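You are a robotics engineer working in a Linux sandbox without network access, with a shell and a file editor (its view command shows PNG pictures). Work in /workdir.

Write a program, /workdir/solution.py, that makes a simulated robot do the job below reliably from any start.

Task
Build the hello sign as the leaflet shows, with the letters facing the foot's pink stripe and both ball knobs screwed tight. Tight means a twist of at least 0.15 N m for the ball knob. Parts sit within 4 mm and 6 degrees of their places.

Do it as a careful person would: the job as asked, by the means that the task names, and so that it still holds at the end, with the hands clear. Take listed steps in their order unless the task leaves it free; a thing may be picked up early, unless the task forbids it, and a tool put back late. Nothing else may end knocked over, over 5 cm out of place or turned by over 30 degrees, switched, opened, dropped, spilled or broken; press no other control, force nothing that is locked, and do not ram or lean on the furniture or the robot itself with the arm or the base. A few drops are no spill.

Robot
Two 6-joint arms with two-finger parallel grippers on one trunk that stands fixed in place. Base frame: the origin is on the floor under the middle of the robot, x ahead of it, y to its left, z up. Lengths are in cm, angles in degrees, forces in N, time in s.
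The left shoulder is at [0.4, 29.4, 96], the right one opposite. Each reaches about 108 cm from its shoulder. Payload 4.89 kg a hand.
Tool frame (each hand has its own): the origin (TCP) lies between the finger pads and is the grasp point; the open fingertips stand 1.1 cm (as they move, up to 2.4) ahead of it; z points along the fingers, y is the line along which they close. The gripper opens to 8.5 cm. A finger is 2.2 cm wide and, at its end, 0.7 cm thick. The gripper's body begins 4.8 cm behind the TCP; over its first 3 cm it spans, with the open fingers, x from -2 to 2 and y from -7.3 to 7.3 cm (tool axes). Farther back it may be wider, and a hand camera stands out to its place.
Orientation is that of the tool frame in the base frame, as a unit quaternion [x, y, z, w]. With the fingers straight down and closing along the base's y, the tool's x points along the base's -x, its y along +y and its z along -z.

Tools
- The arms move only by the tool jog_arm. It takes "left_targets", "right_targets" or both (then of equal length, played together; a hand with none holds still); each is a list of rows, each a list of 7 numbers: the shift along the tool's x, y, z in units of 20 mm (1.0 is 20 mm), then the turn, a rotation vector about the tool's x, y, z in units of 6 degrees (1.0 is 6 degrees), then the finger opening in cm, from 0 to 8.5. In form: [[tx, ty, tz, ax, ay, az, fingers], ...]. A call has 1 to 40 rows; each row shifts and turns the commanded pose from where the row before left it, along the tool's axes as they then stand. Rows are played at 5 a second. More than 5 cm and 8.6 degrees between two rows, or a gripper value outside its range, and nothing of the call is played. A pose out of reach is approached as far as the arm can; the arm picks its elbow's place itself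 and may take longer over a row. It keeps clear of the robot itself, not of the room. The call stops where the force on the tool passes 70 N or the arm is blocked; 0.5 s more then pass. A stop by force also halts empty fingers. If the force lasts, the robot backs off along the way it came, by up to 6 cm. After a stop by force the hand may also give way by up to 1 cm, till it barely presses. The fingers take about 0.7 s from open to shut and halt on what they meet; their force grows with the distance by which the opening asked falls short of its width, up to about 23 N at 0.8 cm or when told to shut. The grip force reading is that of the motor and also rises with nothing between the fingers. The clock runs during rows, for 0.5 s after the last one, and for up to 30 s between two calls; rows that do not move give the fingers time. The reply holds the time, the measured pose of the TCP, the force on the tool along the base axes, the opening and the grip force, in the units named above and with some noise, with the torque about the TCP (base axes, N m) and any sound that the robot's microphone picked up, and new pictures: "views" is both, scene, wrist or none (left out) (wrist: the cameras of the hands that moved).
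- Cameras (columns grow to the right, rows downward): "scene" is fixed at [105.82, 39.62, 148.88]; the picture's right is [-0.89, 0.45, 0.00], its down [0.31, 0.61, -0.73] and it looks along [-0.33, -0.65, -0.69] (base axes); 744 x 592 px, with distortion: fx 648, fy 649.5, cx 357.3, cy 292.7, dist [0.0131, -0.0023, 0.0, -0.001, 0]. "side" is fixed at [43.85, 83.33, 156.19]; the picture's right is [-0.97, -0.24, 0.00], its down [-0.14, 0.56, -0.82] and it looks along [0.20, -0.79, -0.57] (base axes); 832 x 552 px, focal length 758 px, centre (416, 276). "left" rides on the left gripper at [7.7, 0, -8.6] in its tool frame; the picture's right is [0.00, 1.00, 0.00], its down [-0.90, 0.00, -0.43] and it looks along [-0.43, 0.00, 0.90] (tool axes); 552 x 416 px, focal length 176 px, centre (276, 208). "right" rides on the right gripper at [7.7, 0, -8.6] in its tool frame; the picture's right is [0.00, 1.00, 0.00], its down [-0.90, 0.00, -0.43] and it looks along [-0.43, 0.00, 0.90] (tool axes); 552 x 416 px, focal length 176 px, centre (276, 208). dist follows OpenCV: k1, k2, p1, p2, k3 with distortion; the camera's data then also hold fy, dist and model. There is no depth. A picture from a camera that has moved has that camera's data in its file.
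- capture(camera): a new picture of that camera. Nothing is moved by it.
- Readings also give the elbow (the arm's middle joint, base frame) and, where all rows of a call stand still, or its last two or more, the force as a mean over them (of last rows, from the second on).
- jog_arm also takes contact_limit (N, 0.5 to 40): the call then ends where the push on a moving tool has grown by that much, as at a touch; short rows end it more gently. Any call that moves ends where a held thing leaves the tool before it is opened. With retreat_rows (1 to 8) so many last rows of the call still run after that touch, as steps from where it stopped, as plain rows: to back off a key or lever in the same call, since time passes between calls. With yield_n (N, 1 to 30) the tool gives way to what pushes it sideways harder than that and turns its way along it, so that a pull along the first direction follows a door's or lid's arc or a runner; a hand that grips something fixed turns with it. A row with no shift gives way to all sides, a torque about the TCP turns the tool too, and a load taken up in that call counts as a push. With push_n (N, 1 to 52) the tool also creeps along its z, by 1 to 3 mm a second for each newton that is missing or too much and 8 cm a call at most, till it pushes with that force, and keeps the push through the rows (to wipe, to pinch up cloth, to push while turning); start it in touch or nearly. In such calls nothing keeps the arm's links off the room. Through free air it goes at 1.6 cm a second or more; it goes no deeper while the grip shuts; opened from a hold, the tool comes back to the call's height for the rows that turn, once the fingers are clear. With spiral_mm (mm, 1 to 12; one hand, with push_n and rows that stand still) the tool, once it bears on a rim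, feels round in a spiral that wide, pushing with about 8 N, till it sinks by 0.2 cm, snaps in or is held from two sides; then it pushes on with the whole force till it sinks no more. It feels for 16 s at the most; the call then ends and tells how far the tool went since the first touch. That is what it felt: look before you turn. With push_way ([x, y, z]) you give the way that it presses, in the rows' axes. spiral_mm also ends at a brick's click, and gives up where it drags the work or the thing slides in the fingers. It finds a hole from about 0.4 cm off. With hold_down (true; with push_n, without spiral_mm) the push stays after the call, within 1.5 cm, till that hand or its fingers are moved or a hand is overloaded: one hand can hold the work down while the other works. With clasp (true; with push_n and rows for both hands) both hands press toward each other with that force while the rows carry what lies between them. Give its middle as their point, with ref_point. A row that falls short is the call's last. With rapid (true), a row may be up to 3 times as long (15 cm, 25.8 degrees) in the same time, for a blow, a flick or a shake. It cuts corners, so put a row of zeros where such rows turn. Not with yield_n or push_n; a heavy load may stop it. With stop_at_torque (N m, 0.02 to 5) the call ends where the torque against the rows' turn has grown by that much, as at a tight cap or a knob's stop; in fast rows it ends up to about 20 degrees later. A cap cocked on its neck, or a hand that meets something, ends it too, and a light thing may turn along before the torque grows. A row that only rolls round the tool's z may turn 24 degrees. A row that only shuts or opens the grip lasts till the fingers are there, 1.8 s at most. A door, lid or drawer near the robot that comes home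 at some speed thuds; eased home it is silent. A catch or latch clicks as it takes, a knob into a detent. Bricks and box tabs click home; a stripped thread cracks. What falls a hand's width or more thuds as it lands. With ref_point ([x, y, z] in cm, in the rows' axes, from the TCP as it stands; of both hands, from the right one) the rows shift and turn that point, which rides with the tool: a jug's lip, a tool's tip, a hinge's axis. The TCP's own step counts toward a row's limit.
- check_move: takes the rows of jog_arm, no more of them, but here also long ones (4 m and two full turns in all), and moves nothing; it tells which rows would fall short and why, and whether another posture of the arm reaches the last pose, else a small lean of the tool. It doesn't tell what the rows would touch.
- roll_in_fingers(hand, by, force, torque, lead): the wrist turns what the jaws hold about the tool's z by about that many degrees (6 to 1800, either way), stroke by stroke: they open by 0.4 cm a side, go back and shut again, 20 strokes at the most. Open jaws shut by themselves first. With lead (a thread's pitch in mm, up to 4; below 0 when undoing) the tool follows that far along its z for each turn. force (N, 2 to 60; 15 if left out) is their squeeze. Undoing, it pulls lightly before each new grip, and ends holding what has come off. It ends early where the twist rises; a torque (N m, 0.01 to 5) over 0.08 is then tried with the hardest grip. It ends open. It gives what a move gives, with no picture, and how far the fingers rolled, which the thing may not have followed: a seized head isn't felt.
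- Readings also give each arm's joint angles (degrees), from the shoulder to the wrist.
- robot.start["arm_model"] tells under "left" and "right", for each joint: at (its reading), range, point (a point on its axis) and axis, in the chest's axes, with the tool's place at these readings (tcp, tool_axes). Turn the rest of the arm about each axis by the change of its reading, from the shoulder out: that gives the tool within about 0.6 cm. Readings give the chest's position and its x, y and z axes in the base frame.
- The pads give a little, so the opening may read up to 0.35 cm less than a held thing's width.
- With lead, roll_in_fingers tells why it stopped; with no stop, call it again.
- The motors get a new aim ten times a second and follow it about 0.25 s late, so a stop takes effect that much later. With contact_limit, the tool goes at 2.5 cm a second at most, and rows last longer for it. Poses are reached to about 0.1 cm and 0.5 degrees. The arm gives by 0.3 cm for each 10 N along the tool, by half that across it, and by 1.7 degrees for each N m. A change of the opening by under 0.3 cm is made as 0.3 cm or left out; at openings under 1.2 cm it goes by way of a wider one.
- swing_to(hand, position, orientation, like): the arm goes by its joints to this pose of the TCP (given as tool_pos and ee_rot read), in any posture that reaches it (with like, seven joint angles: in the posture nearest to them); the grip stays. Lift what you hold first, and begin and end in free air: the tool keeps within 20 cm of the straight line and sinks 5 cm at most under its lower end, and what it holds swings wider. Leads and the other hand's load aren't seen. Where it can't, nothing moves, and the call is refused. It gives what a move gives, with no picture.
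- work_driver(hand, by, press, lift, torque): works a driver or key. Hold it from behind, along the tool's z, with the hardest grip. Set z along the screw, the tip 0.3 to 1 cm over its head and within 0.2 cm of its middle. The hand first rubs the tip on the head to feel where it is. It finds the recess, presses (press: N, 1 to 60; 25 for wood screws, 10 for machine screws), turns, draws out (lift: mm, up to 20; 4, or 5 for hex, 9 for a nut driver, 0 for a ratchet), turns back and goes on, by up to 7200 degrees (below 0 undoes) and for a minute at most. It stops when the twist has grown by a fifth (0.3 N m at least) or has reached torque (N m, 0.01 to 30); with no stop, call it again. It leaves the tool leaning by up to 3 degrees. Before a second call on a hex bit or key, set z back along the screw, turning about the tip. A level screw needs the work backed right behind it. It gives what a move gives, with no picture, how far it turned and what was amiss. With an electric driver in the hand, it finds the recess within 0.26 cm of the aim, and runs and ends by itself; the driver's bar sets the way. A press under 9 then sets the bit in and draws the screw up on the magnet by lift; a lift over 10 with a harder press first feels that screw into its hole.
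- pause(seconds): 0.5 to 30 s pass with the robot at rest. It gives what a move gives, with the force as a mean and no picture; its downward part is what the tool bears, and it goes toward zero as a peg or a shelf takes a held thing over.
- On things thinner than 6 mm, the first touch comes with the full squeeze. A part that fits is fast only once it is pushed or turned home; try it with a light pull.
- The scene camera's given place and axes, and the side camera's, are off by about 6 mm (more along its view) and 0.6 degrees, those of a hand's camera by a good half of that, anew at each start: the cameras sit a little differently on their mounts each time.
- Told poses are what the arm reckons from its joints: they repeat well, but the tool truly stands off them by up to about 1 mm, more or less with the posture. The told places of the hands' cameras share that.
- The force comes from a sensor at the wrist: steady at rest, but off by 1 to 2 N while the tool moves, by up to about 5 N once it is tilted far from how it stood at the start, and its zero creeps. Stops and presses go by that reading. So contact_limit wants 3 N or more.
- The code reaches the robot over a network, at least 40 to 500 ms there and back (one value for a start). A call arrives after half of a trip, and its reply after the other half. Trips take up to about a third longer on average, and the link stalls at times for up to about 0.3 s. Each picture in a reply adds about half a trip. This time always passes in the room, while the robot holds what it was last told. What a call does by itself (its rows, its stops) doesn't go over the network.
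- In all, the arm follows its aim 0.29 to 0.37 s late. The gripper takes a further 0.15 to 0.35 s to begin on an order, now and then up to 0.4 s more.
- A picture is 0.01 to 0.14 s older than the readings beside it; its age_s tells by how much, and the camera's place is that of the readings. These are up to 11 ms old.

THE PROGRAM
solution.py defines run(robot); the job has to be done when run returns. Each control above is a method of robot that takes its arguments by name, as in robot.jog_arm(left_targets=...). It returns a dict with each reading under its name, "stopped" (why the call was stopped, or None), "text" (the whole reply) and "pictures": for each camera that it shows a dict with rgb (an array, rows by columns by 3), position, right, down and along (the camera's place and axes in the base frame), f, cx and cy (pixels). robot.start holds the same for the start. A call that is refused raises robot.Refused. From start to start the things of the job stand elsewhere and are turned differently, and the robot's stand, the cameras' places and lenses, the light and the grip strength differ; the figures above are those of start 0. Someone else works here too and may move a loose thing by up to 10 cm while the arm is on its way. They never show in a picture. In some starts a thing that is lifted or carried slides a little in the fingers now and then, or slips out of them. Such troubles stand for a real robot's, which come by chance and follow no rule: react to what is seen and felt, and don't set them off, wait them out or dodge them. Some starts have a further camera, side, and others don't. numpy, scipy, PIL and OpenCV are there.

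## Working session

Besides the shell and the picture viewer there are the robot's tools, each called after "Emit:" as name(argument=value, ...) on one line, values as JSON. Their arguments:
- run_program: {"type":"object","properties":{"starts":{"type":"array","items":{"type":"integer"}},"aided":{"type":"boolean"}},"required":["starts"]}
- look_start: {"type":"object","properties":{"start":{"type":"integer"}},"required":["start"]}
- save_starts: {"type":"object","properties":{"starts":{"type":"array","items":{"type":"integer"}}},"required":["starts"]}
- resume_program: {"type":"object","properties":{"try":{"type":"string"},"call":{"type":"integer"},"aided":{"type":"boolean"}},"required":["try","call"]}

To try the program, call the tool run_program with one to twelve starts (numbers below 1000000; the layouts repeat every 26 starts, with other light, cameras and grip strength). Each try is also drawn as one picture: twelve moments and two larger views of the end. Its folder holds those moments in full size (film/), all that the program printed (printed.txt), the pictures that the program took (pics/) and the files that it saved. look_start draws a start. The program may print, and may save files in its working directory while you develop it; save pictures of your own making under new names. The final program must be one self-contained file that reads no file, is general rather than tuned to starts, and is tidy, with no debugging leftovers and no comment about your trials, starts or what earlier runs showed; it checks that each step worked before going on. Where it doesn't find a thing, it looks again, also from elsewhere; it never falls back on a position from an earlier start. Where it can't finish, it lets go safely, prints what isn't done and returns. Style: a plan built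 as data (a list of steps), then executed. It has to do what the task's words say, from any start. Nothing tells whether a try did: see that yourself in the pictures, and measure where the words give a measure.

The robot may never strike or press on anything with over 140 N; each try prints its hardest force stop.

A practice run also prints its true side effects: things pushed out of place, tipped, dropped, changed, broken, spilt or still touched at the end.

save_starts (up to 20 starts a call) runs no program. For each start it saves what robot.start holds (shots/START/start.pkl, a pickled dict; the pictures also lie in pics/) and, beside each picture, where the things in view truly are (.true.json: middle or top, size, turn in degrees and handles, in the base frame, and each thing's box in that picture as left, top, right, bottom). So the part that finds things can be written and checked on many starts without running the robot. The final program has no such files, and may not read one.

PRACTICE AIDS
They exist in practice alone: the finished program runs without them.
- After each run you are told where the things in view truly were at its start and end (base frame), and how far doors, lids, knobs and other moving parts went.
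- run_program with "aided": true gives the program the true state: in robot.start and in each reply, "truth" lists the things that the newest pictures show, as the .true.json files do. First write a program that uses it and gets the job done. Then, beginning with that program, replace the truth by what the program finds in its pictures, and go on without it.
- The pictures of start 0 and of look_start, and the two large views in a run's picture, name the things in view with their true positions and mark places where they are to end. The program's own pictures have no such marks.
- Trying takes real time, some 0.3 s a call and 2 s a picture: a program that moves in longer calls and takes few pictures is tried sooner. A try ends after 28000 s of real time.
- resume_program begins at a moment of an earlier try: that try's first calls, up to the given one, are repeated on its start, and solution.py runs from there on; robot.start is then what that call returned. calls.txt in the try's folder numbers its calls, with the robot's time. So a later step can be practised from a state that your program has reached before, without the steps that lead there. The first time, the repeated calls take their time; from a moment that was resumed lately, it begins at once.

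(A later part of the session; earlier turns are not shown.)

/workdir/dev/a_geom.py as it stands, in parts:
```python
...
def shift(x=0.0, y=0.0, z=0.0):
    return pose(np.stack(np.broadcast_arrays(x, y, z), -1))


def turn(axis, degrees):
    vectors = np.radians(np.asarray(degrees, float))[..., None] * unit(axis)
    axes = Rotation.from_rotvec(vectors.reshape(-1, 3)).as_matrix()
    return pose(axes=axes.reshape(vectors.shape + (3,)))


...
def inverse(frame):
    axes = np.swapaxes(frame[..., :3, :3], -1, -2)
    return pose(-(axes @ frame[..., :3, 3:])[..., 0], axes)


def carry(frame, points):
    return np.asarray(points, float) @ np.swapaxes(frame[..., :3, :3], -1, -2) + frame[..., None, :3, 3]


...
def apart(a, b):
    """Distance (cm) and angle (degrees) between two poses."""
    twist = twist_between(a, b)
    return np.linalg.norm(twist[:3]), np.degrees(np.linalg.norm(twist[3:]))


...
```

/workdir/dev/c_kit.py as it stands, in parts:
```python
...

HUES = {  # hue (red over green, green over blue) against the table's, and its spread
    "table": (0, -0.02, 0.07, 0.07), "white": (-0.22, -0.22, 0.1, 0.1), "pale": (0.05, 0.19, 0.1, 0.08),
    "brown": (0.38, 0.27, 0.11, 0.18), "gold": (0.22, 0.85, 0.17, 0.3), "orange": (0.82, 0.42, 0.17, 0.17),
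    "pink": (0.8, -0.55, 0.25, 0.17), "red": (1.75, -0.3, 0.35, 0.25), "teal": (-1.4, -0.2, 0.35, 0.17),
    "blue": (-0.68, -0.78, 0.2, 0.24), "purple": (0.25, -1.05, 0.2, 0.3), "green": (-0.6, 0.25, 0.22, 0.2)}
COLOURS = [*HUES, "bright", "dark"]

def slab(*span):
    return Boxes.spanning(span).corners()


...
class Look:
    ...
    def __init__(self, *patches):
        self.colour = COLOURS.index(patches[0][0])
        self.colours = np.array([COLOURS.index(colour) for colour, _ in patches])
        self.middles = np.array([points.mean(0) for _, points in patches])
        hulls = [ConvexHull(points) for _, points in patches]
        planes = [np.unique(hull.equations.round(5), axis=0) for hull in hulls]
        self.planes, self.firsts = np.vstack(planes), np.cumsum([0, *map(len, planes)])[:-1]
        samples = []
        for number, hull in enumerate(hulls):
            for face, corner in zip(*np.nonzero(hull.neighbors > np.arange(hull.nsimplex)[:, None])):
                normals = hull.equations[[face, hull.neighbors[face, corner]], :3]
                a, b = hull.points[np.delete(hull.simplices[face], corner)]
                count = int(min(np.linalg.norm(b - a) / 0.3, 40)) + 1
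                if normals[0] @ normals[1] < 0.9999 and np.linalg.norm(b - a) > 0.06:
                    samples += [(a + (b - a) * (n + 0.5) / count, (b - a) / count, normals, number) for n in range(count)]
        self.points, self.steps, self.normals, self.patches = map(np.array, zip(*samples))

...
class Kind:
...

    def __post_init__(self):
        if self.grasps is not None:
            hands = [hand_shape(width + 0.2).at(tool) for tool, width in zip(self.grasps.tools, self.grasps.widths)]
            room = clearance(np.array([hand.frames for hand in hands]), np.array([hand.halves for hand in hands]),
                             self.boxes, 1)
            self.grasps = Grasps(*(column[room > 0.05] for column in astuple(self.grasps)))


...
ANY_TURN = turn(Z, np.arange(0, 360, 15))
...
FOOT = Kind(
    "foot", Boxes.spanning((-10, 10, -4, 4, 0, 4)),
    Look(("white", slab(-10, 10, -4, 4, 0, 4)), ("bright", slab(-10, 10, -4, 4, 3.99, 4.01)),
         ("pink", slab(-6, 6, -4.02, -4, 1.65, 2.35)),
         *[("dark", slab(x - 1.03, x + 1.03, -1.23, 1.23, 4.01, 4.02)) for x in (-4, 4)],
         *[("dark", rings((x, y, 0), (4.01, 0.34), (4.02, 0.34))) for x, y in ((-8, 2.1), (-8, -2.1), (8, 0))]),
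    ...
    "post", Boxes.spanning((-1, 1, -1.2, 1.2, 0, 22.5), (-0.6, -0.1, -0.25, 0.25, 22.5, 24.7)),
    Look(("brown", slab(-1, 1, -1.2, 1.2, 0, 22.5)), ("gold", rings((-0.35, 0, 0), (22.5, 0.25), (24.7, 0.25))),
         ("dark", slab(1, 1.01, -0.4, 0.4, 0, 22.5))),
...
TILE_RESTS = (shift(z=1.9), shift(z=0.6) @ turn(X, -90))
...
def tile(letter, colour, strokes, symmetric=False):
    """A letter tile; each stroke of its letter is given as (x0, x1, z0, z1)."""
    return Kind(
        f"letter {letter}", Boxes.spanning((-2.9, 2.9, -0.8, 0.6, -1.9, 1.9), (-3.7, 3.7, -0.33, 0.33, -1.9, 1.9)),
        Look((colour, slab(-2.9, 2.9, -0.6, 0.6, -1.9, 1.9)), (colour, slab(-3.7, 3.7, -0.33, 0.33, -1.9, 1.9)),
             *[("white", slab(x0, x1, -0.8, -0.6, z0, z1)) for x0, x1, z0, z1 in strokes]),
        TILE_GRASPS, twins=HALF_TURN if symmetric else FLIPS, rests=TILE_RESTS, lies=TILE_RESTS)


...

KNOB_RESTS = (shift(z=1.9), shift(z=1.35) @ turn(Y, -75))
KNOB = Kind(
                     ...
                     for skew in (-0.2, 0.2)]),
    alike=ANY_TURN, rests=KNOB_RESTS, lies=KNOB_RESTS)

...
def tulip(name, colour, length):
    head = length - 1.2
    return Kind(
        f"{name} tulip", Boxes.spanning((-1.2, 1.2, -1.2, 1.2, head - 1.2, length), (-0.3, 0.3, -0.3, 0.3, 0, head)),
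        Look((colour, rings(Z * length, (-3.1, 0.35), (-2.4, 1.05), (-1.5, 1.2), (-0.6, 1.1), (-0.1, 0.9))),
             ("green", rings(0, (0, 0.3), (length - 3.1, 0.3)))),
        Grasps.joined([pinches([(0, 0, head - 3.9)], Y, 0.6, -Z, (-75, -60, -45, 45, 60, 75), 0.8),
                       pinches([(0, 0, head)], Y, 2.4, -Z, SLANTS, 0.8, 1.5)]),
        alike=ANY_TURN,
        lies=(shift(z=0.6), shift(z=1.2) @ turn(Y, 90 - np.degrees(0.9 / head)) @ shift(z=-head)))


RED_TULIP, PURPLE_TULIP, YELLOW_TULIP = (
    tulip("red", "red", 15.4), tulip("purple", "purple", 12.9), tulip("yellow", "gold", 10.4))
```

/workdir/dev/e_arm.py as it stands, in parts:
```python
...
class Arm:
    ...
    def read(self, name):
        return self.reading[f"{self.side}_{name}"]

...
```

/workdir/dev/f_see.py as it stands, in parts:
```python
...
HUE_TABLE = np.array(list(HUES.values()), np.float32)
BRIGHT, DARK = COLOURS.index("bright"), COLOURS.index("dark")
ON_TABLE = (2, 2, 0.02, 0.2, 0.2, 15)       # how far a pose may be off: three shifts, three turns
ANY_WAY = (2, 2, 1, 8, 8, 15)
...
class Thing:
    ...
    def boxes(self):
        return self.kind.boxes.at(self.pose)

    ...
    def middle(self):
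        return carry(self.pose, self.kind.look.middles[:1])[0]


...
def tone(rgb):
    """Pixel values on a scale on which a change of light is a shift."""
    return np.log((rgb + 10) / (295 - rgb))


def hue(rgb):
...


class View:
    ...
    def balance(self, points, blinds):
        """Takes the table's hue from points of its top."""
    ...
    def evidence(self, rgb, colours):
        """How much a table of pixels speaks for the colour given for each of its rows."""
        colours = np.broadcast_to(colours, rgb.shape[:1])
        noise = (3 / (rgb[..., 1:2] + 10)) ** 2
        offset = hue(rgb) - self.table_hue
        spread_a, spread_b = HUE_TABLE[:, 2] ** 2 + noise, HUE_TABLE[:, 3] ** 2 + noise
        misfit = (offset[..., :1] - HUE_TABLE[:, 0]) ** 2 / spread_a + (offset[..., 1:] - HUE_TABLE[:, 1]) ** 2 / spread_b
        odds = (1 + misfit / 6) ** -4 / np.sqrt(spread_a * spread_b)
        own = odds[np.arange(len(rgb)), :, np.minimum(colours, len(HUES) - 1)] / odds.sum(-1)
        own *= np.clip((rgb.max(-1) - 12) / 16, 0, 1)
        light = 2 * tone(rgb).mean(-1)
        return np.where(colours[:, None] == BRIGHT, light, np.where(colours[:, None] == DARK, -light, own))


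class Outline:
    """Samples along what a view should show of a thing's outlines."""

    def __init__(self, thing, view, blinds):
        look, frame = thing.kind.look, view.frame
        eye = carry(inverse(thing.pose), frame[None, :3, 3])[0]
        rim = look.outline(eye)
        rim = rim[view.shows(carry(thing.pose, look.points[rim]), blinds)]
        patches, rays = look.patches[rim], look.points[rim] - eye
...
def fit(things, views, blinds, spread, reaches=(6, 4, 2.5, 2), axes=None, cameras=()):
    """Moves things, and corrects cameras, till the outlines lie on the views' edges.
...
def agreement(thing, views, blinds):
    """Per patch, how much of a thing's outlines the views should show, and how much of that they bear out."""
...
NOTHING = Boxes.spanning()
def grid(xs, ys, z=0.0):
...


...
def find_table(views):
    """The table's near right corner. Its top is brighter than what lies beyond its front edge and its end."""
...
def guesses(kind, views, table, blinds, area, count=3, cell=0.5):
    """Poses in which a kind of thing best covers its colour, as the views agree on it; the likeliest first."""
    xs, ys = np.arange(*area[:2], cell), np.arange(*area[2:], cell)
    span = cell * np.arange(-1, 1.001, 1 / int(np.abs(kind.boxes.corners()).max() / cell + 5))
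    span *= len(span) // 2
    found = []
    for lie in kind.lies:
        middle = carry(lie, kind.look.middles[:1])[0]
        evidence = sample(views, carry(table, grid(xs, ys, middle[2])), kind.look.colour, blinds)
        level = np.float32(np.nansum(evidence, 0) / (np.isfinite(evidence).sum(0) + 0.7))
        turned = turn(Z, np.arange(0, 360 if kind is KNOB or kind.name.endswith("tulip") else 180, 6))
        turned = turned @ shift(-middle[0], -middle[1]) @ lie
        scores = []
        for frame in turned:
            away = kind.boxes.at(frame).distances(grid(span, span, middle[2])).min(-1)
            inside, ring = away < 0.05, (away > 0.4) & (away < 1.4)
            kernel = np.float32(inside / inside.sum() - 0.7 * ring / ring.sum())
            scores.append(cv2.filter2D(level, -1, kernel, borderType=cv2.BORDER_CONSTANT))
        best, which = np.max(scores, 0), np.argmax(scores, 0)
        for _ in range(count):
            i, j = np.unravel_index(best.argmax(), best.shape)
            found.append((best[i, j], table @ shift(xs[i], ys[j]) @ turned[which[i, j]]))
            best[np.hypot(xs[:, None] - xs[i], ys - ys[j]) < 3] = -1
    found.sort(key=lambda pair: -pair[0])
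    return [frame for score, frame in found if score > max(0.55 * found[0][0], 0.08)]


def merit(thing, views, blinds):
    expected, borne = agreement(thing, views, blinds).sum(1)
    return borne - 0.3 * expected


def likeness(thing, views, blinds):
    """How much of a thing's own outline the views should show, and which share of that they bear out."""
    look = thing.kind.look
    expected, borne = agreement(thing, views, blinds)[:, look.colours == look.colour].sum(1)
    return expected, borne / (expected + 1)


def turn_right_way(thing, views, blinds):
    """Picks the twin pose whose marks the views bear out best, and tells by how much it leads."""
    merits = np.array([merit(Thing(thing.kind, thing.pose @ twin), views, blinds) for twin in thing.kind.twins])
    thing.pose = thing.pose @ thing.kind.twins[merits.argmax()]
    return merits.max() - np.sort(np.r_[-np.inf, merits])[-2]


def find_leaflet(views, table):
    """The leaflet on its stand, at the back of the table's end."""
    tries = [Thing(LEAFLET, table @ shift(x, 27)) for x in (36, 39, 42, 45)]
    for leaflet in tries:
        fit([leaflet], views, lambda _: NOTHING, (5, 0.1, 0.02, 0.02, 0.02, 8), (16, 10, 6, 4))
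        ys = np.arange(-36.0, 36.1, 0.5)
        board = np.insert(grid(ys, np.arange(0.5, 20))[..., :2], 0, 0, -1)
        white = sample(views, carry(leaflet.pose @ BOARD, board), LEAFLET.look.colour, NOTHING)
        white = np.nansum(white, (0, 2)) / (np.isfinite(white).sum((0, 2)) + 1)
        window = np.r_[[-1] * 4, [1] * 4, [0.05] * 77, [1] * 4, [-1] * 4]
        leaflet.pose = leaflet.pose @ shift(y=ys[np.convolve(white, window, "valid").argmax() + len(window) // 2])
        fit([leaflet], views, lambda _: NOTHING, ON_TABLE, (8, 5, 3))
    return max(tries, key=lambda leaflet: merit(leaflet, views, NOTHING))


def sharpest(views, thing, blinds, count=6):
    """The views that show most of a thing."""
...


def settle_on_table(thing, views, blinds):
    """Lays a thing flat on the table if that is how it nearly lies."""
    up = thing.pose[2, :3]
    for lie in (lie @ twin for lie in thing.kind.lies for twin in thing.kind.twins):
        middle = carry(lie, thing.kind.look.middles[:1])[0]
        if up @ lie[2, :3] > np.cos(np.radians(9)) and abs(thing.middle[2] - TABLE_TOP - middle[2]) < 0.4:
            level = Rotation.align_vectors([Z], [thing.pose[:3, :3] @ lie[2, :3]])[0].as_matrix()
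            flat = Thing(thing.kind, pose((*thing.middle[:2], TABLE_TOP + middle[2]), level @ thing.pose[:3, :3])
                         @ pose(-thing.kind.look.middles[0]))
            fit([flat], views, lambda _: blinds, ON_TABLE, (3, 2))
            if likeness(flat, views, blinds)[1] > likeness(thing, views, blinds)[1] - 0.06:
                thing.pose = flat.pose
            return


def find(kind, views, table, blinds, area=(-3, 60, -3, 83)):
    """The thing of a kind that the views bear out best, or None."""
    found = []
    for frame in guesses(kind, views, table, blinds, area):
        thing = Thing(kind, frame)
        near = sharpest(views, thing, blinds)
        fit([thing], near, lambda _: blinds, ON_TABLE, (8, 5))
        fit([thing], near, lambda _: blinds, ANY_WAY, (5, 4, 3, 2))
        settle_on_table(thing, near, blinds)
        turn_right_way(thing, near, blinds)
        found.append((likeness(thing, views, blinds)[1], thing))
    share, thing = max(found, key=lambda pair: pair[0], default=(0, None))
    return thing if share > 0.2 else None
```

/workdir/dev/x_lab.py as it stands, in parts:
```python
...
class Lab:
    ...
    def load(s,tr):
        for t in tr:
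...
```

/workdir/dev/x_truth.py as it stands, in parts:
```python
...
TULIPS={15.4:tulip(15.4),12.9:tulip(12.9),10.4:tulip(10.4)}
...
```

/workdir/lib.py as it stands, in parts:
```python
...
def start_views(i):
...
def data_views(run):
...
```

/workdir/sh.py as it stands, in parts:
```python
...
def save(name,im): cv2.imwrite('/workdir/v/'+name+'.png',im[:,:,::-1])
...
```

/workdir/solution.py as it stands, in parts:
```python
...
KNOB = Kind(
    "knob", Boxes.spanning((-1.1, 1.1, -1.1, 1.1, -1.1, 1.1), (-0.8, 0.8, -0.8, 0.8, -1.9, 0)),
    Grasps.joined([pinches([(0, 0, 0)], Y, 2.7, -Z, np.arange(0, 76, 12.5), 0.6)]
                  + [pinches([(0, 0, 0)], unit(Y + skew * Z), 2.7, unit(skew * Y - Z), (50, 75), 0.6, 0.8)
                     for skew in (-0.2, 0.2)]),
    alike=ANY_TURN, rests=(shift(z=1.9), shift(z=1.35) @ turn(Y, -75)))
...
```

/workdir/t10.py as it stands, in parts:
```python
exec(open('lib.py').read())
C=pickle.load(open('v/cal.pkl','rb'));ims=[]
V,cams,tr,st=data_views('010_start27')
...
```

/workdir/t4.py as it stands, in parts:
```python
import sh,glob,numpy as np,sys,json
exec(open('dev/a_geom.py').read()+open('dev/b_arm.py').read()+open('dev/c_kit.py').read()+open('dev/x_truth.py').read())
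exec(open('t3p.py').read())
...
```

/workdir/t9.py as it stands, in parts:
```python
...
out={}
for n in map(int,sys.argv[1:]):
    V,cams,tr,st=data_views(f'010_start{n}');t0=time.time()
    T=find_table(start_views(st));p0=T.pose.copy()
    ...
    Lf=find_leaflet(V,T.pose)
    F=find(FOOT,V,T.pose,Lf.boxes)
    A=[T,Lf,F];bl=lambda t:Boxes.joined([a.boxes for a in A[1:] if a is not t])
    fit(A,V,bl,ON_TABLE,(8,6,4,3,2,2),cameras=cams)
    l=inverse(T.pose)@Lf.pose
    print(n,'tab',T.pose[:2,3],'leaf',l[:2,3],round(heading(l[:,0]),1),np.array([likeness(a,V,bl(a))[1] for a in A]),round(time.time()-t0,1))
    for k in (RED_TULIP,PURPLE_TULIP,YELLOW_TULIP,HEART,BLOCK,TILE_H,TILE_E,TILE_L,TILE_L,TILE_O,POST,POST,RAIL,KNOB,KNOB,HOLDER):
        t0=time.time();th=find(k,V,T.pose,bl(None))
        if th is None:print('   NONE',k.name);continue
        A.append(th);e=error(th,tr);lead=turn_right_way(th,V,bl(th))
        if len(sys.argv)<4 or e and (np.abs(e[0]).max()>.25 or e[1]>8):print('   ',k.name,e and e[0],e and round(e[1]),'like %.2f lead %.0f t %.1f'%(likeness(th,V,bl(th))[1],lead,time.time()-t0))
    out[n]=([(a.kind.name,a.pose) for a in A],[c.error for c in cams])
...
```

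View /workdir/v/a.png

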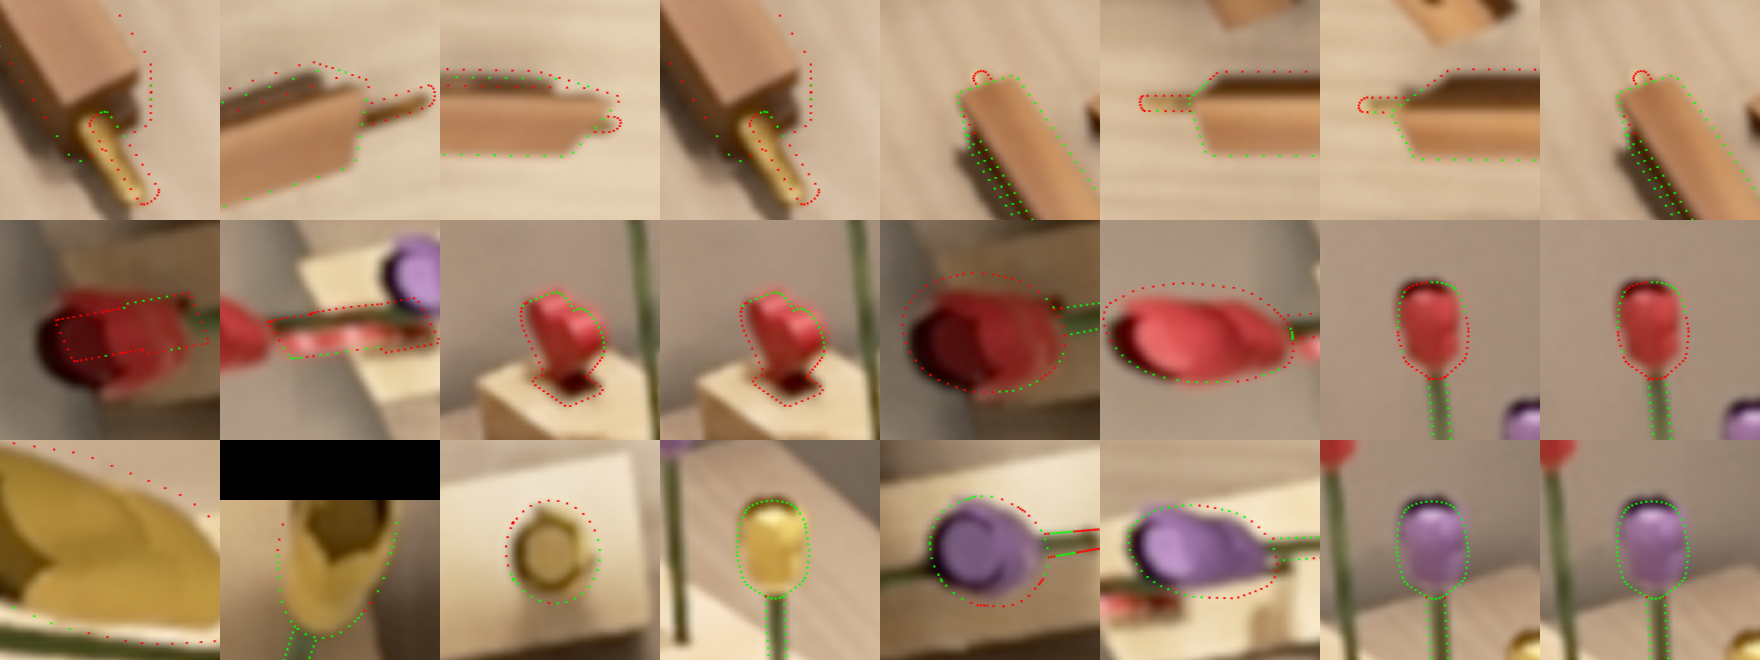

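```bash
cd /workdir && python3 - <<'E'
s=open('dev/c_kit.py').read()
i=s.index('HUES = {');j=s.index('COLOURS =')
s=s[:i]+'''HUES = {  # how a colour differs from the table's: direction and its spread, least and most strength
    "table": (0, 999, -1, 0.14), "white": (-135, 45, 0.13, 0.75), "pale": (80, 45, 0.1, 0.55), "brown": (35, 30, 0.22, 1.15),
    "gold": (76, 19, 0.36, 9), "orange": (25, 19, 0.62, 9), "pink": (-37, 20, 0.38, 1.8), "red": (-10, 16, 0.75, 9),
    "teal": (-172, 19, 0.65, 9), "blue": (-130, 20, 0.5, 9), "purple": (-78, 21, 0.45, 9), "green": (160, 40, 0.2, 1.3)}
'''+s[j:]
s=s.replace("(-3.1, 0.35), (-2.4, 1.05), (-1.5, 1.2), (-0.6, 1.1), (-0.1, 0.9)","(-3.1, 0.35), (-2.35, 0.95), (-1.3, 1.05), (0, 0.85)")
s=s.replace("(22.5, 0.25), (24.7, 0.25)","(22.5, 0.26), (24.6, 0.26)")
open('dev/c_kit.py','w').write(s)
s=open('dev/f_see.py').read()
i=s.index('        colours = np.broadcast_to(colours, rgb.shape[:1])');j=s.index('class Outline')
s=s[:i]+'''        colours = np.broadcast_to(colours, rgb.shape[:1])[:, None]
        direction, spread, least, most = np.moveaxis(HUE_TABLE[np.minimum(colours, len(HUES) - 1)], -1, 0)
        a, b = np.moveaxis(hue(rgb) - self.table_hue, -1, 0)
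        strength, off = np.hypot(a, b), (np.degrees(np.arctan2(b, a)) - direction + 180) % 360 - 180
        own = (np.clip(0.5 + (strength - least) / np.abs(least) * 1.4, 0, 1) * np.clip(0.5 + 2 * (1 - strength / most), 0, 1)
               * np.clip((rgb.max(-1) - 12) / 16, 0, 1) / (1 + np.square(np.square(off / spread))))
        light = 2 * tone(rgb).mean(-1)
        return np.where(colours == BRIGHT, light, np.where(colours == DARK, -light, own))


'''+s[j:]
open('dev/f_see.py','w').write(s)
E
cat > t11.py <<'E'
exec(open('lib.py').read())
C=pickle.load(open('v/cal.pkl','rb'));ims=[]
PAL={'white':(255,255,255),'pale':(150,150,90),'brown':(120,60,0),'gold':(255,220,0),'orange':(255,120,0),'pink':(255,130,200),'red':(255,0,0),'teal':(0,200,180),'blue':(60,100,255),'purple':(160,0,255),'green':(0,200,0)}
for n,vi in ((27,9),(36,4),(30,2),(34,0),(29,4),(34,9)):
    V,cams,tr,st=data_views(f'010_start{n}');T=find_table(start_views(st));v=V[vi];v.balance(carry(T.pose,grid(np.arange(2.,38),np.arange(2.,80))),NOTHING)
    o=sum(v.evidence(v.rgb,COLOURS.index(c))[...,None]*np.array(p) for c,p in PAL.items())
    sl=(slice(0,330),slice(40,510)) if vi else (slice(180,510),slice(100,570))
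    ims+=[v.rgb.astype(np.uint8)[sl],o.clip(0,255).astype(np.uint8)[sl]]
sh.save('a',sh.grid(ims,4))
E
python3 t11.py
```

```text
(no output)
```

View /workdir/v/a.png

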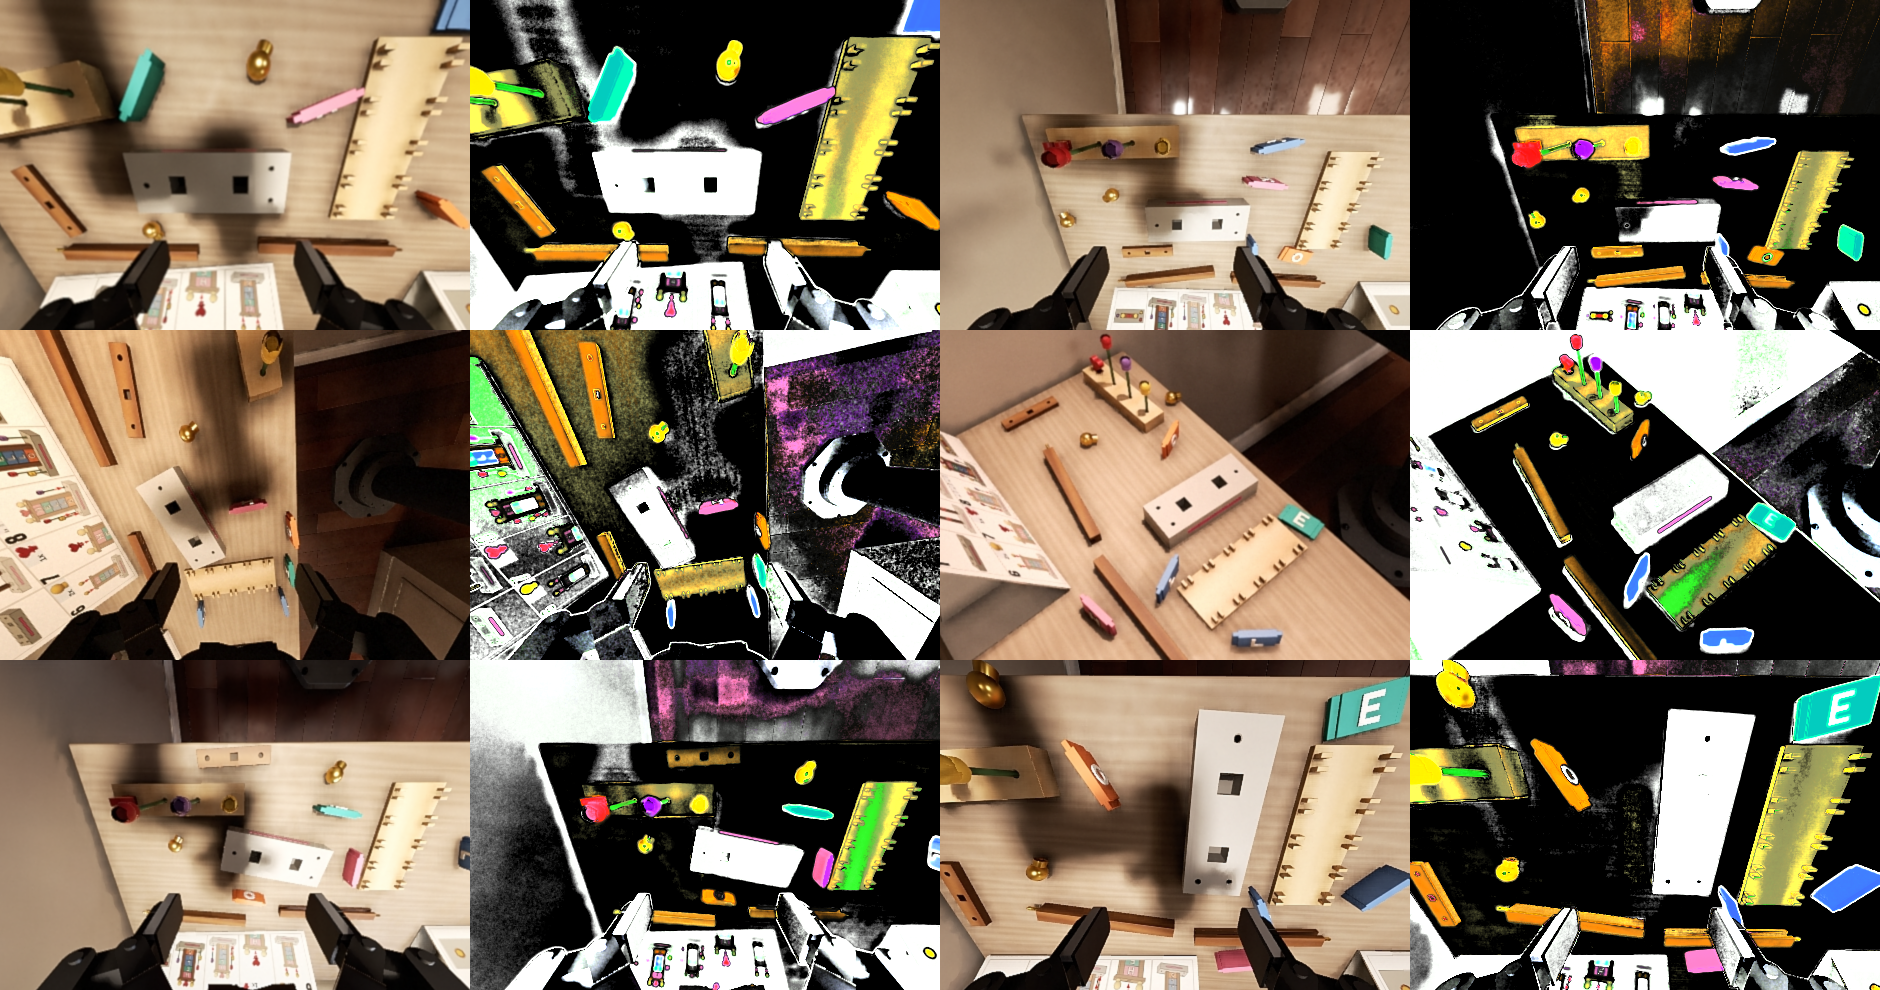

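```bash
cd /workdir && python3 - <<'E'
s=open('dev/f_see.py').read()
i=s.index('def settle_on_table')
s=s[:i]+'''def find(kind, views, table, blinds, area=(-3, 60, -3, 83)):
    """The thing of a kind that the views bear out best, or None. It is taken to lie flat unless it plainly does not."""
    found = []
    for frame in guesses(kind, views, table, blinds, area):
        flat = Thing(kind, frame)
        near = sharpest(views, flat, blinds)
        fit([flat], near, lambda _: blinds, ON_TABLE, (8, 5, 3, 2))
        turn_right_way(flat, near, blinds)
        free = Thing(kind, flat.pose)
        fit([free], near, lambda _: blinds, ANY_WAY, (8, 5, 4, 3, 2))
        turn_right_way(free, near, blinds)
        found += [(likeness(flat, views, blinds)[1], flat), (0.85 * likeness(free, views, blinds)[1], free)]
        if max(share for share, _ in found) > 0.5 and kind is not KNOB:
            break
    share, thing = max(found, key=lambda pair: pair[0], default=(0, None))
    return thing if share > 0.2 else None
'''
s=s.replace('''    """How much of a thing's own outline the views should show, and which share of that they bear out."""
    look = thing.kind.look
    expected, borne = agreement(thing, views, blinds)[:, look.colours == look.colour].sum(1)
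''','''    """How much of a thing's outlines the views should show, and which share of that they bear out."""
    expected, borne = agreement(thing, views, blinds).sum(1)
''')
open('dev/f_see.py','w').write(s)
E
sed -i 's/(RED_TULIP,PURPLE_TULIP,YELLOW_TULIP,HEART,BLOCK,TILE_H,TILE_E,TILE_L,TILE_L,TILE_O,POST,POST,RAIL,KNOB,KNOB,HOLDER)/(RED_TULIP,PURPLE_TULIP,YELLOW_TULIP,HEART,BLOCK,HOLDER,TILE_H,TILE_E,TILE_L,TILE_L,TILE_O,POST,POST,RAIL,KNOB,KNOB)/; s/^pickle.dump(out.*/for n in out:pickle.dump(out[n],open(f"v\/cal{n}.pkl","wb"))/' t9.py
export OMP_NUM_THREADS=1 OPENBLAS_NUM_THREADS=1; (python3 t9.py 26 27 28 29 30 31 > v/o1.txt & python3 t9.py 32 33 34 35 36 37 > v/o2.txt; wait); cat v/o1.txt v/o2.txt
```

```text
26 tab [ 60.47 -63.41] leaf [40.57 30.39] -4.7 [0.75 0.56 0.85] 5.6
    purple tulip [-0.11 -0.3  -0.05] 4 like 0.44 lead inf t 3.7
    heart [-0.16  0.99  0.05] 0 like 0.39 lead inf t 4.0
    post [ 0.19 -0.09 -0.19] 90 like 0.86 lead 8 t 4.9
    post [ 0.29  0.03 -0.09] 122 like 0.76 lead 27 t 5.4
27 tab [ 60.38 -63.39] leaf [39.76 26.05] 6.0 [0.68 0.58 0.82] 5.2
    purple tulip [-0.21 -0.29  0.01] 2 like 0.62 lead inf t 3.4
    heart [-0.31  1.11  0.12] 6 like 0.58 lead inf t 3.5
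    post [ 0.05 -0.31 -0.22] 75 like 0.77 lead 13 t 4.9
    post [ 0.2  -0.21 -0.26] 111 like 0.66 lead 7 t 5.0
    knob [-0.09 -0.26  0.02] 4 like 0.85 lead inf t 5.0
28 tab [ 55.53 -68.37] leaf [41.63 28.67] 2.7 [0.69 0.66 0.9 ] 4.9
    heart [ 0.16  1.22 -0.03] 1 like 0.70 lead inf t 3.8
    letter L [ 0.05  0.05 -0.  ] 180 like 0.84 lead 0 t 5.3
    letter O [ 0.18  0.53 -0.85] 90 like 0.31 lead 91 t 4.7
    post [ 0.28  0.03 -0.21] 90 like 0.83 lead 23 t 4.8
    post [ 0.31 -0.07 -0.24] 180 like 0.87 lead 3 t 4.8
    knob [-0.39 -0.13 -0.  ] 44 like 0.86 lead inf t 5.0
    knob [-0.26  0.57  0.67] 76 like 0.79 lead inf t 5.4
29 tab [ 55.54 -68.36] leaf [41.16 23.87] 0.7 [0.71 0.5  0.79] 6.0
    heart [ 0.06  1.15 -0.01] 2 like 0.77 lead inf t 3.9
    tulip block [-0.   -3.52 -0.05] 0 like 0.45 lead inf t 2.6
    letter L [ 1.37  0.21 -1.27] 90 like 0.73 lead 0 t 4.9
    letter L [ 0.06 -0.02  0.02] 180 like 0.98 lead 0 t 4.8
    post [ 0.23 -0.12 -0.19] 90 like 0.86 lead 4 t 5.4
    post [-0.21 -0.01  0.24] 27 like 0.66 lead 6 t 5.6
    knob [-0.14  0.21 -0.05] 128 like 0.56 lead inf t 5.6
30 tab [ 65.61 -58.29] leaf [41.11 33.96] 3.7 [0.64 0.6  0.72] 5.8
    red tulip [ 0.04 -0.09 -0.54] 6 like 0.49 lead inf t 3.5
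    purple tulip [-0.11 -0.12 -0.56] 6 like 0.47 lead inf t 3.9
    yellow tulip [-0.05  0.02 -0.47] 2 like 0.60 lead inf t 4.3
    heart [-0.14  1.31 -0.53] 3 like 0.50 lead inf t 4.0
    tulip block [ 0.06  0.01 -0.53] 0 like 0.67 lead inf t 2.4
    tile holder [ 0.11 -0.01 -0.63] 1 like 0.60 lead inf t 2.4
    letter H [ 0.11 -0.07 -0.31] 1 like 0.81 lead 34 t 4.7
    letter L [-0.03 -0.28 -0.01] 1 like 0.79 lead 26 t 5.0
    letter L [ 0.06  0.18 -0.14] 180 like 0.69 lead 3 t 4.7
    letter O [ 0.13  0.05 -0.3 ] 1 like 0.52 lead 1 t 4.7
    post [ 0.14 -0.09 -0.54] 90 like 0.68 lead 12 t 5.0
    post [-0.09 -0.21 -0.26] 90 like 0.54 lead 5 t 5.1
    rail [ 0.05 -0.02 -0.37] 1 like 0.85 lead inf t 4.9
    knob [ 0.1  -0.01 -0.38] 2 like 0.77 lead inf t 5.2
    knob [-0.06 -0.16 -0.47] 54 like 0.69 lead inf t 4.9
31 tab [77.14  1.4 ] leaf [40.16 27.09] 4.6 [0.67 0.7  0.78] 5.1
    red tulip [ 0.3  -0.2   0.01] 1 like 0.39 lead inf t 3.7
    purple tulip [ 0.27 -0.27 -0.04] 1 like 0.52 lead inf t 3.7
    heart [-0.75  0.7   0.06] 4 like 0.73 lead inf t 3.6
    letter E [ 0.12 -0.11  0.  ] 180 like 0.84 lead 1 t 4.7
    post [ 0.4  -0.02 -0.2 ] 90 like 0.91 lead 13 t 4.9
    post [ 0.33 -0.05 -0.21] 90 like 0.83 lead 24 t 4.9
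    knob [-0.28  0.23  0.66] 75 like 0.81 lead inf t 5.4
32 tab [ 55.48 -63.31] leaf [41.57 25.26] 0.4 [0.66 0.47 0.78] 5.3
    heart [0.04 1.3  0.08] 3 like 0.61 lead inf t 3.7
    post [ 0.12 -0.08 -0.16] 90 like 0.79 lead 15 t 5.0
    post [-0.   -0.02 -0.2 ] 90 like 0.64 lead 18 t 5.4
    knob [ 0.71  0.34 -0.  ] 130 like 0.63 lead inf t 5.5
33 tab [ 65.52 -68.4 ] leaf [38.55 26.02] -1.8 [0.68 0.57 0.86] 5.3
    heart [-0.2   1.23  0.02] 0 like 0.61 lead inf t 3.5
    letter O [-0.12  0.04 -0.03] 179 like 0.60 lead 4 t 4.4
    post [ 0.16 -0.01 -0.05] 116 like 0.73 lead 15 t 4.8
    post [ 0.25 -0.05 -0.2 ] 90 like 0.84 lead 5 t 4.8
    knob [-0.07  0.19 -0.04] 40 like 0.86 lead inf t 4.9
    knob [-0.19  0.09 -0.03] 121 like 0.65 lead inf t 5.0
34 tab [ 65.52 -58.65] leaf [42.04 23.45] 0.3 [0.63 0.48 0.8 ] 5.0
    red tulip [ 0.09 -0.03  0.42] 5 like 0.47 lead inf t 3.1
    purple tulip [ 0.08 -0.26  0.35] 2 like 0.38 lead inf t 3.2
    yellow tulip [0.06 0.02 0.88] 2 like 0.56 lead inf t 3.5
    heart [0.02 1.12 0.5 ] 2 like 0.60 lead inf t 3.3
    tulip block [ 0.02 -0.21  0.42] 1 like 0.68 lead inf t 2.1
    tile holder [ 0.02 -0.07  0.73] 1 like 0.63 lead inf t 2.0
    letter H [-0.05 -0.05  0.63] 1 like 0.94 lead 38 t 3.9
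    letter E [-0.01 -0.03  0.9 ] 3 like 0.80 lead 44 t 4.1
    letter L [-0.04 -0.05  0.59] 0 like 0.84 lead 5 t 4.2
    letter L [ 0.02 -0.07  0.68] 2 like 0.89 lead 5 t 4.2
    letter O [ 0.03 -0.2   0.33] 0 like 0.54 lead 26 t 4.3
    post [ 0.35 -0.22  0.  ] 90 like 0.73 lead 1 t 4.7
    post [ 0.53  0.02 -0.16] 90 like 0.60 lead 7 t 4.8
    rail [ 0.18 -0.35  0.35] 1 like 0.90 lead inf t 4.6
    knob [-0.09 -0.29  0.41] 4 like 0.76 lead inf t 5.0
    knob [-0.09  0.11  0.96] 75 like 0.69 lead inf t 4.8
35 tab [ 55.64 -63.37] leaf [41.09 26.1 ] 1.7 [0.68 0.64 0.84] 5.2
    purple tulip [ 0.14 -0.25 -0.01] 3 like 0.43 lead inf t 3.8
    heart [0.19 1.16 0.1 ] 0 like 0.63 lead inf t 3.6
    letter L [ 0.32  0.1  -0.  ] 180 like 0.85 lead 2 t 4.7
    post [ 0.35 -0.08 -0.15] 90 like 0.83 lead 8 t 4.9
    post [ 0.05 -0.17 -0.2 ] 90 like 0.58 lead 1 t 5.0
    knob [0.49 0.22 0.8 ] 76 like 0.47 lead inf t 5.3
36 tab [ 65.41 -63.37] leaf [42.43 31.2 ] -2.1 [0.55 0.78 0.8 ] 5.2
    purple tulip [-0.08 -0.29 -0.03] 5 like 0.42 lead inf t 3.7
    heart [-0.06  1.18  0.07] 0 like 0.68 lead inf t 3.9
    letter O [-0.07 -0.07 -0.  ] 180 like 0.62 lead 52 t 4.8
    post [ 0.12 -0.11 -0.21] 90 like 0.88 lead 23 t 5.0
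    post [ 0.15 -0.05 -0.19] 90 like 0.90 lead 12 t 4.9
    knob [-0.11 -0.16 -0.  ] 51 like 0.62 lead inf t 5.3
    knob [-0.15  0.1   0.67] 75 like 0.59 lead inf t 5.2
37 tab [ 55.52 -68.43] leaf [41.71 34.45] 0.8 [0.68 0.6  0.77] 5.2
    purple tulip [ 0.02 -0.09  0.18] 9 like 0.41 lead inf t 3.6
    heart [-0.39  1.13  0.07] 1 like 0.32 lead inf t 3.7
    letter H [ 0.06 -0.05 -0.03] 180 like 0.77 lead 26 t 3.9
    letter E [ 0.06 -0.07 -0.  ] 180 like 0.59 lead 1 t 4.0
    letter L [ 0.09 -0.09 -0.  ] 180 like 0.71 lead 3 t 4.1
    post [ 0.32 -0.1  -0.2 ] 90 like 0.67 lead 8 t 4.6
    post [ 0.27 -0.23 -0.17] 90 like 0.72 lead 4 t 4.7
```

```bash
cd /workdir && python3 - <<'E'
s=open('dev/c_kit.py').read()
s=s.replace('''(24.6, 0.26))),
         ("dark", slab(1, 1.01, -0.4, 0.4, 0, 22.5))),''','''(24.6, 0.26)))),''')
s=s.replace("rests=TILE_RESTS, lies=TILE_RESTS)","rests=TILE_RESTS,\n        lies=tuple(shift(z=z) @ rest for z in (0, 1) for rest in TILE_RESTS))")
s=s.replace("    alike=ANY_TURN, rests=KNOB_RESTS, lies=KNOB_RESTS)","    alike=ANY_TURN, twins=turn(KNOB_RESTS[0][2, :3], np.arange(0, 360, 30)), rests=KNOB_RESTS, lies=KNOB_RESTS)")
s=s.replace("KNOB_RESTS = (shift(z=1.9), shift(z=1.35) @ turn(Y, -75))","KNOB_RESTS = (shift(z=1.35) @ turn(Y, -75), shift(z=1.9))")
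s=s.replace('''        self.middles = np.array(''','''        self.middles = np.array(''')
s=s.replace('''    def __post_init__(self):
        if self.grasps''','''    def __post_init__(self):
        self.middle = self.boxes.frames[0, :3, 3]
        if self.grasps''')
open('dev/c_kit.py','w').write(s)
s=open('dev/f_see.py').read()
s=s.replace("return carry(self.pose, self.kind.look.middles[:1])[0]","return carry(self.pose, [self.kind.middle])[0]")
s=s.replace("middle = carry(lie, kind.look.middles[:1])[0]","middle = Thing(kind, lie).middle")
s=s.replace("ON_TABLE = (2, 2, 0.02, 0.2, 0.2, 15) ","ON_TABLE = (2, 2, 0.002, 0.02, 0.02, 15)")
s=s.replace("(5, 0.1, 0.02, 0.02, 0.02, 8)","(5, 0.1, 0.002, 0.02, 0.02, 8)")
s=s.replace("360 if kind is KNOB or kind.name.endswith(\"tulip\") else 180, 6","360 if kind in TULIPS else 180, 6")
s=s.replace("return borne - 0.3 * expected","return borne - 0.35 * expected")
i=s.index('def turn_right_way');j=s.index('def find_leaflet')
s=s[:i]+s[j:]
i=s.index('def find(kind')
s=s[:i]+'''def differ(kind, a, b):
    return min(apart(a @ like, b)[1] for like in kind.alike) > 45


def find(kind, views, table, blinds, area=(-3, 60, -3, 83)):
    """The thing of a kind that the views bear out best, or None; and by how much its turn leads any other."""
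    def fitted(frame, spread, reaches):
        thing = Thing(kind, frame)
        fit([thing], near, lambda _: blinds, spread, reaches)
        return thing

    def turned(thing):
        twins = [Thing(kind, thing.pose @ twin) for twin in kind.twins]
        return sorted(((merit(twin, near, blinds), twin) for twin in twins), key=lambda pair: -pair[0])

    frames, found = guesses(kind, views, table, blinds, area), []
    while frames:
        spot = Thing(kind, frames[0])
        here = [np.linalg.norm((Thing(kind, frame).middle - spot.middle)[:2]) < 2.5 for frame in frames]
        near, ranked = sharpest(views, spot, blinds), []
        for frame in itertools.compress(frames, here):
            likeliest = turned(fitted(frame, ON_TABLE, (8, 5, 3)))[0][1]
            ranked += turned(fitted(likeliest.pose, ON_TABLE, (3, 2)))
        frames = [frame for frame, taken in zip(frames, here) if not taken]
        best, thing = max(ranked, key=lambda pair: pair[0])
        if len(kind.lies) > 1:
            leaning = turned(fitted(thing.pose, ANY_WAY, (8, 5, 4, 3, 2)))
            if leaning[0][0] > best + 0.25 * abs(best) + 0.12 * likeness(thing, near, blinds)[0]:
                ranked, (best, thing) = leaning, leaning[0]
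        lead = best - max((score for score, other in ranked if differ(kind, thing.pose, other.pose)), default=0)
        found.append((likeness(thing, views, blinds)[1], thing, lead))
        if found[-1][0] > 0.7:
            break
    share, thing, lead = max(found, key=lambda entry: entry[0], default=(0, None, 0))
    return (thing, lead) if share > 0.25 else (None, 0)
'''
open('dev/f_see.py','w').write(s)
s=open('dev/c_kit.py').read()
s=s.replace("RED_TULIP, PURPLE_TULIP, YELLOW_TULIP = (","TULIPS = RED_TULIP, PURPLE_TULIP, YELLOW_TULIP = (")
open('dev/c_kit.py','w').write(s)
s=open('t9.py').read()
s=s.replace("F=find(FOOT,V,T.pose,Lf.boxes)","F=find(FOOT,V,T.pose,Lf.boxes)[0]").replace("th=find(k,V,T.pose,bl(None))","th,lead=find(k,V,T.pose,bl(None))").replace(";lead=turn_right_way(th,V,bl(th))","").replace(">.25 or",">.3 or")
s=s.replace("    l=inverse(T.pose)@Lf.pose\n","    l=inverse(T.pose)@Lf.pose;E=[]\n").replace("        if len(sys.argv)<4","        if e:E.append(e[0])\n        if len(sys.argv)<4").replace("    out[n]=","    print('   median',np.median(E,0),'mad',np.median(np.abs(E-np.median(E,0)),0))\n    out[n]=")
open('t9.py','w').write(s)
E
cat > par.sh <<'E'
#!/bin/bash
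# par.sh script args... : two halves in parallel
export OMP_NUM_THREADS=1 OPENBLAS_NUM_THREADS=1
s=$1;shift;a=("$@");n=$(( (${#a[@]}+1)/2 ))
python3 $s ${a[@]:0:$n} > v/o1.txt 2>&1 & python3 $s ${a[@]:$n} > v/o2.txt 2>&1; wait; cat v/o1.txt v/o2.txt
E
chmod +x par.sh; ./par.sh t9.py {26..37}
```

```text
26 tab [ 60.46 -63.39] leaf [40.58 30.47] -4.6 [0.75 0.57 0.85] 5.1
    heart [ 0.03 -0.55  0.05] 1 like 0.38 lead 1 t 3.5
    letter L [-0.1  -0.05 -0.  ] 180 like 0.94 lead 0 t 8.5
    knob [-0.03  0.09  0.53] 75 like 0.61 lead 1 t 5.4
   median [-0.06 -0.04 -0.  ] mad [0.04 0.04 0.  ]
27 tab [ 60.37 -63.42] leaf [39.73 26.09] 5.6 [0.68 0.57 0.82] 4.6
    purple tulip [-0.22 -0.31 -0.05] 1 like 0.62 lead 49 t 3.0
    post [ 0.13 -2.18 -0.3 ] 71 like 0.54 lead 5 t 5.1
   median [-0.09 -0.17  0.  ] mad [0.06 0.04 0.  ]
28 tab [ 55.55 -68.32] leaf [41.63 28.6 ] 2.7 [0.69 0.66 0.9 ] 4.3
    heart [ 0.25 -0.03  0.04] 10 like 0.60 lead 6 t 3.2
    letter L [ 0.05  0.06 -0.  ] 180 like 0.86 lead 0 t 8.0
    letter O [0.05 0.03 0.03] 16 like 0.69 lead 14 t 8.6
    knob [-0.26 -0.08  0.07] 45 like 0.86 lead 7 t 4.7
   median [-0.   -0.01 -0.01] mad [0.04 0.04 0.  ]
29 tab [ 55.52 -68.34] leaf [41.17 23.88] 0.7 [0.71 0.5  0.79] 4.7
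    tulip block [-0.01 -3.46 -0.01] 0 like 0.44 lead 65 t 2.0
    letter L [-0.8  -0.24  1.  ] 180 like 0.81 lead 0 t 8.0
    letter O [ 0.28 -0.07 -0.01] 180 like 0.45 lead 2 t 8.9
    post [ 0.58 -1.47 -0.38] 179 like 0.68 lead 0 t 5.0
    rail [ 32.97 -11.92   0.69] 90 like 0.86 lead 49 t 4.5
   median [ 0.05 -0.09 -0.01] mad [0.05 0.08 0.02]
30 tab [ 65.64 -58.38] leaf [41.31 34.15] 2.4 [0.65 0.54 0.78] 4.4
    letter L [ 0.08 -0.01 -0.  ] 180 like 0.78 lead 5 t 8.2
    knob [ 0.37 -0.35 -0.02] 71 like 0.80 lead 13 t 4.5
   median [ 0.1  -0.06 -0.  ] mad [0.03 0.03 0.  ]
31 tab [77.14  1.4 ] leaf [40.15 27.09] 4.6 [0.67 0.7  0.78] 4.5
    letter E [ 0.12 -0.11 -0.  ] 180 like 0.84 lead 2 t 8.4
    knob [ 0.49 -0.83 -0.02] 148 like 0.62 lead 6 t 4.7
   median [ 0.18 -0.17 -0.  ] mad [0.03 0.05 0.  ]
32 tab [ 55.47 -63.33] leaf [41.59 25.31] 0.2 [0.66 0.47 0.78] 5.0
    letter O [ 0.4   0.46 -0.4 ] 90 like 0.34 lead 20 t 8.9
   median [-0.08 -0.01  0.  ] mad [0.02 0.04 0.  ]
33 tab [ 65.52 -68.39] leaf [38.55 26.  ] -1.7 [0.68 0.57 0.86] 4.7
    letter O [-0.28  0.14 -0.  ] 179 like 0.61 lead 8 t 8.6
    post [ 0.27 -0.   -0.09] 180 like 0.80 lead 0 t 5.5
    knob [-0.14  0.43  0.52] 83 like 0.74 lead 3 t 5.3
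   median [-0.02 -0.03 -0.01] mad [0.05 0.03 0.  ]
34 tab [ 65.57 -58.4 ] leaf [41.6  23.01] 0.4 [0.64 0.55 0.8 ] 4.8
   median [ 0.01 -0.04 -0.01] mad [0.03 0.05 0.  ]
35 tab [ 55.63 -63.44] leaf [41.18 26.21] 1.7 [0.68 0.63 0.84] 4.7
    letter E [ 0.04 -0.07  0.  ] 180 like 0.75 lead 2 t 8.0
    letter L [0.4  0.15 0.  ] 180 like 0.85 lead 1 t 8.9
    knob [0.16 0.06 0.07] 42 like 0.79 lead 28 t 4.5
   median [ 0.12 -0.08  0.  ] mad [0.06 0.07 0.  ]
36 tab [ 65.41 -63.39] leaf [42.43 31.21] -2.2 [0.55 0.78 0.8 ] 4.4
    purple tulip [-0.08 -0.3  -0.05] 5 like 0.42 lead 15 t 3.1
    letter H [ 0.08 -0.3  -0.13] 180 like 0.70 lead 3 t 7.9
    letter O [-0.07 -0.07 -0.  ] 180 like 0.62 lead 49 t 9.3
    knob [-0.3   0.51  0.53] 72 like 0.73 lead 1 t 4.9
   median [-0.07 -0.08 -0.  ] mad [0.03 0.04 0.  ]
37 tab [ 55.5  -68.44] leaf [41.71 34.47] 0.7 [0.68 0.6  0.77] 4.4
    tulip block [-0.26  1.05 -0.  ] 0 like 0.44 lead 50 t 2.0
    letter H [ 0.22 -0.16 -0.  ] 180 like 0.69 lead 18 t 8.0
    letter E [ 0.04 -0.08 -0.  ] 180 like 0.61 lead 1 t 8.2
    letter L [ 0.09 -0.09 -0.  ] 180 like 0.71 lead 4 t 8.1
    knob [ 0.39 -0.75 -0.02] 145 like 0.59 lead 6 t 4.2
   median [ 0.06 -0.11 -0.  ] mad [0.04 0.04 0.  ]
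```

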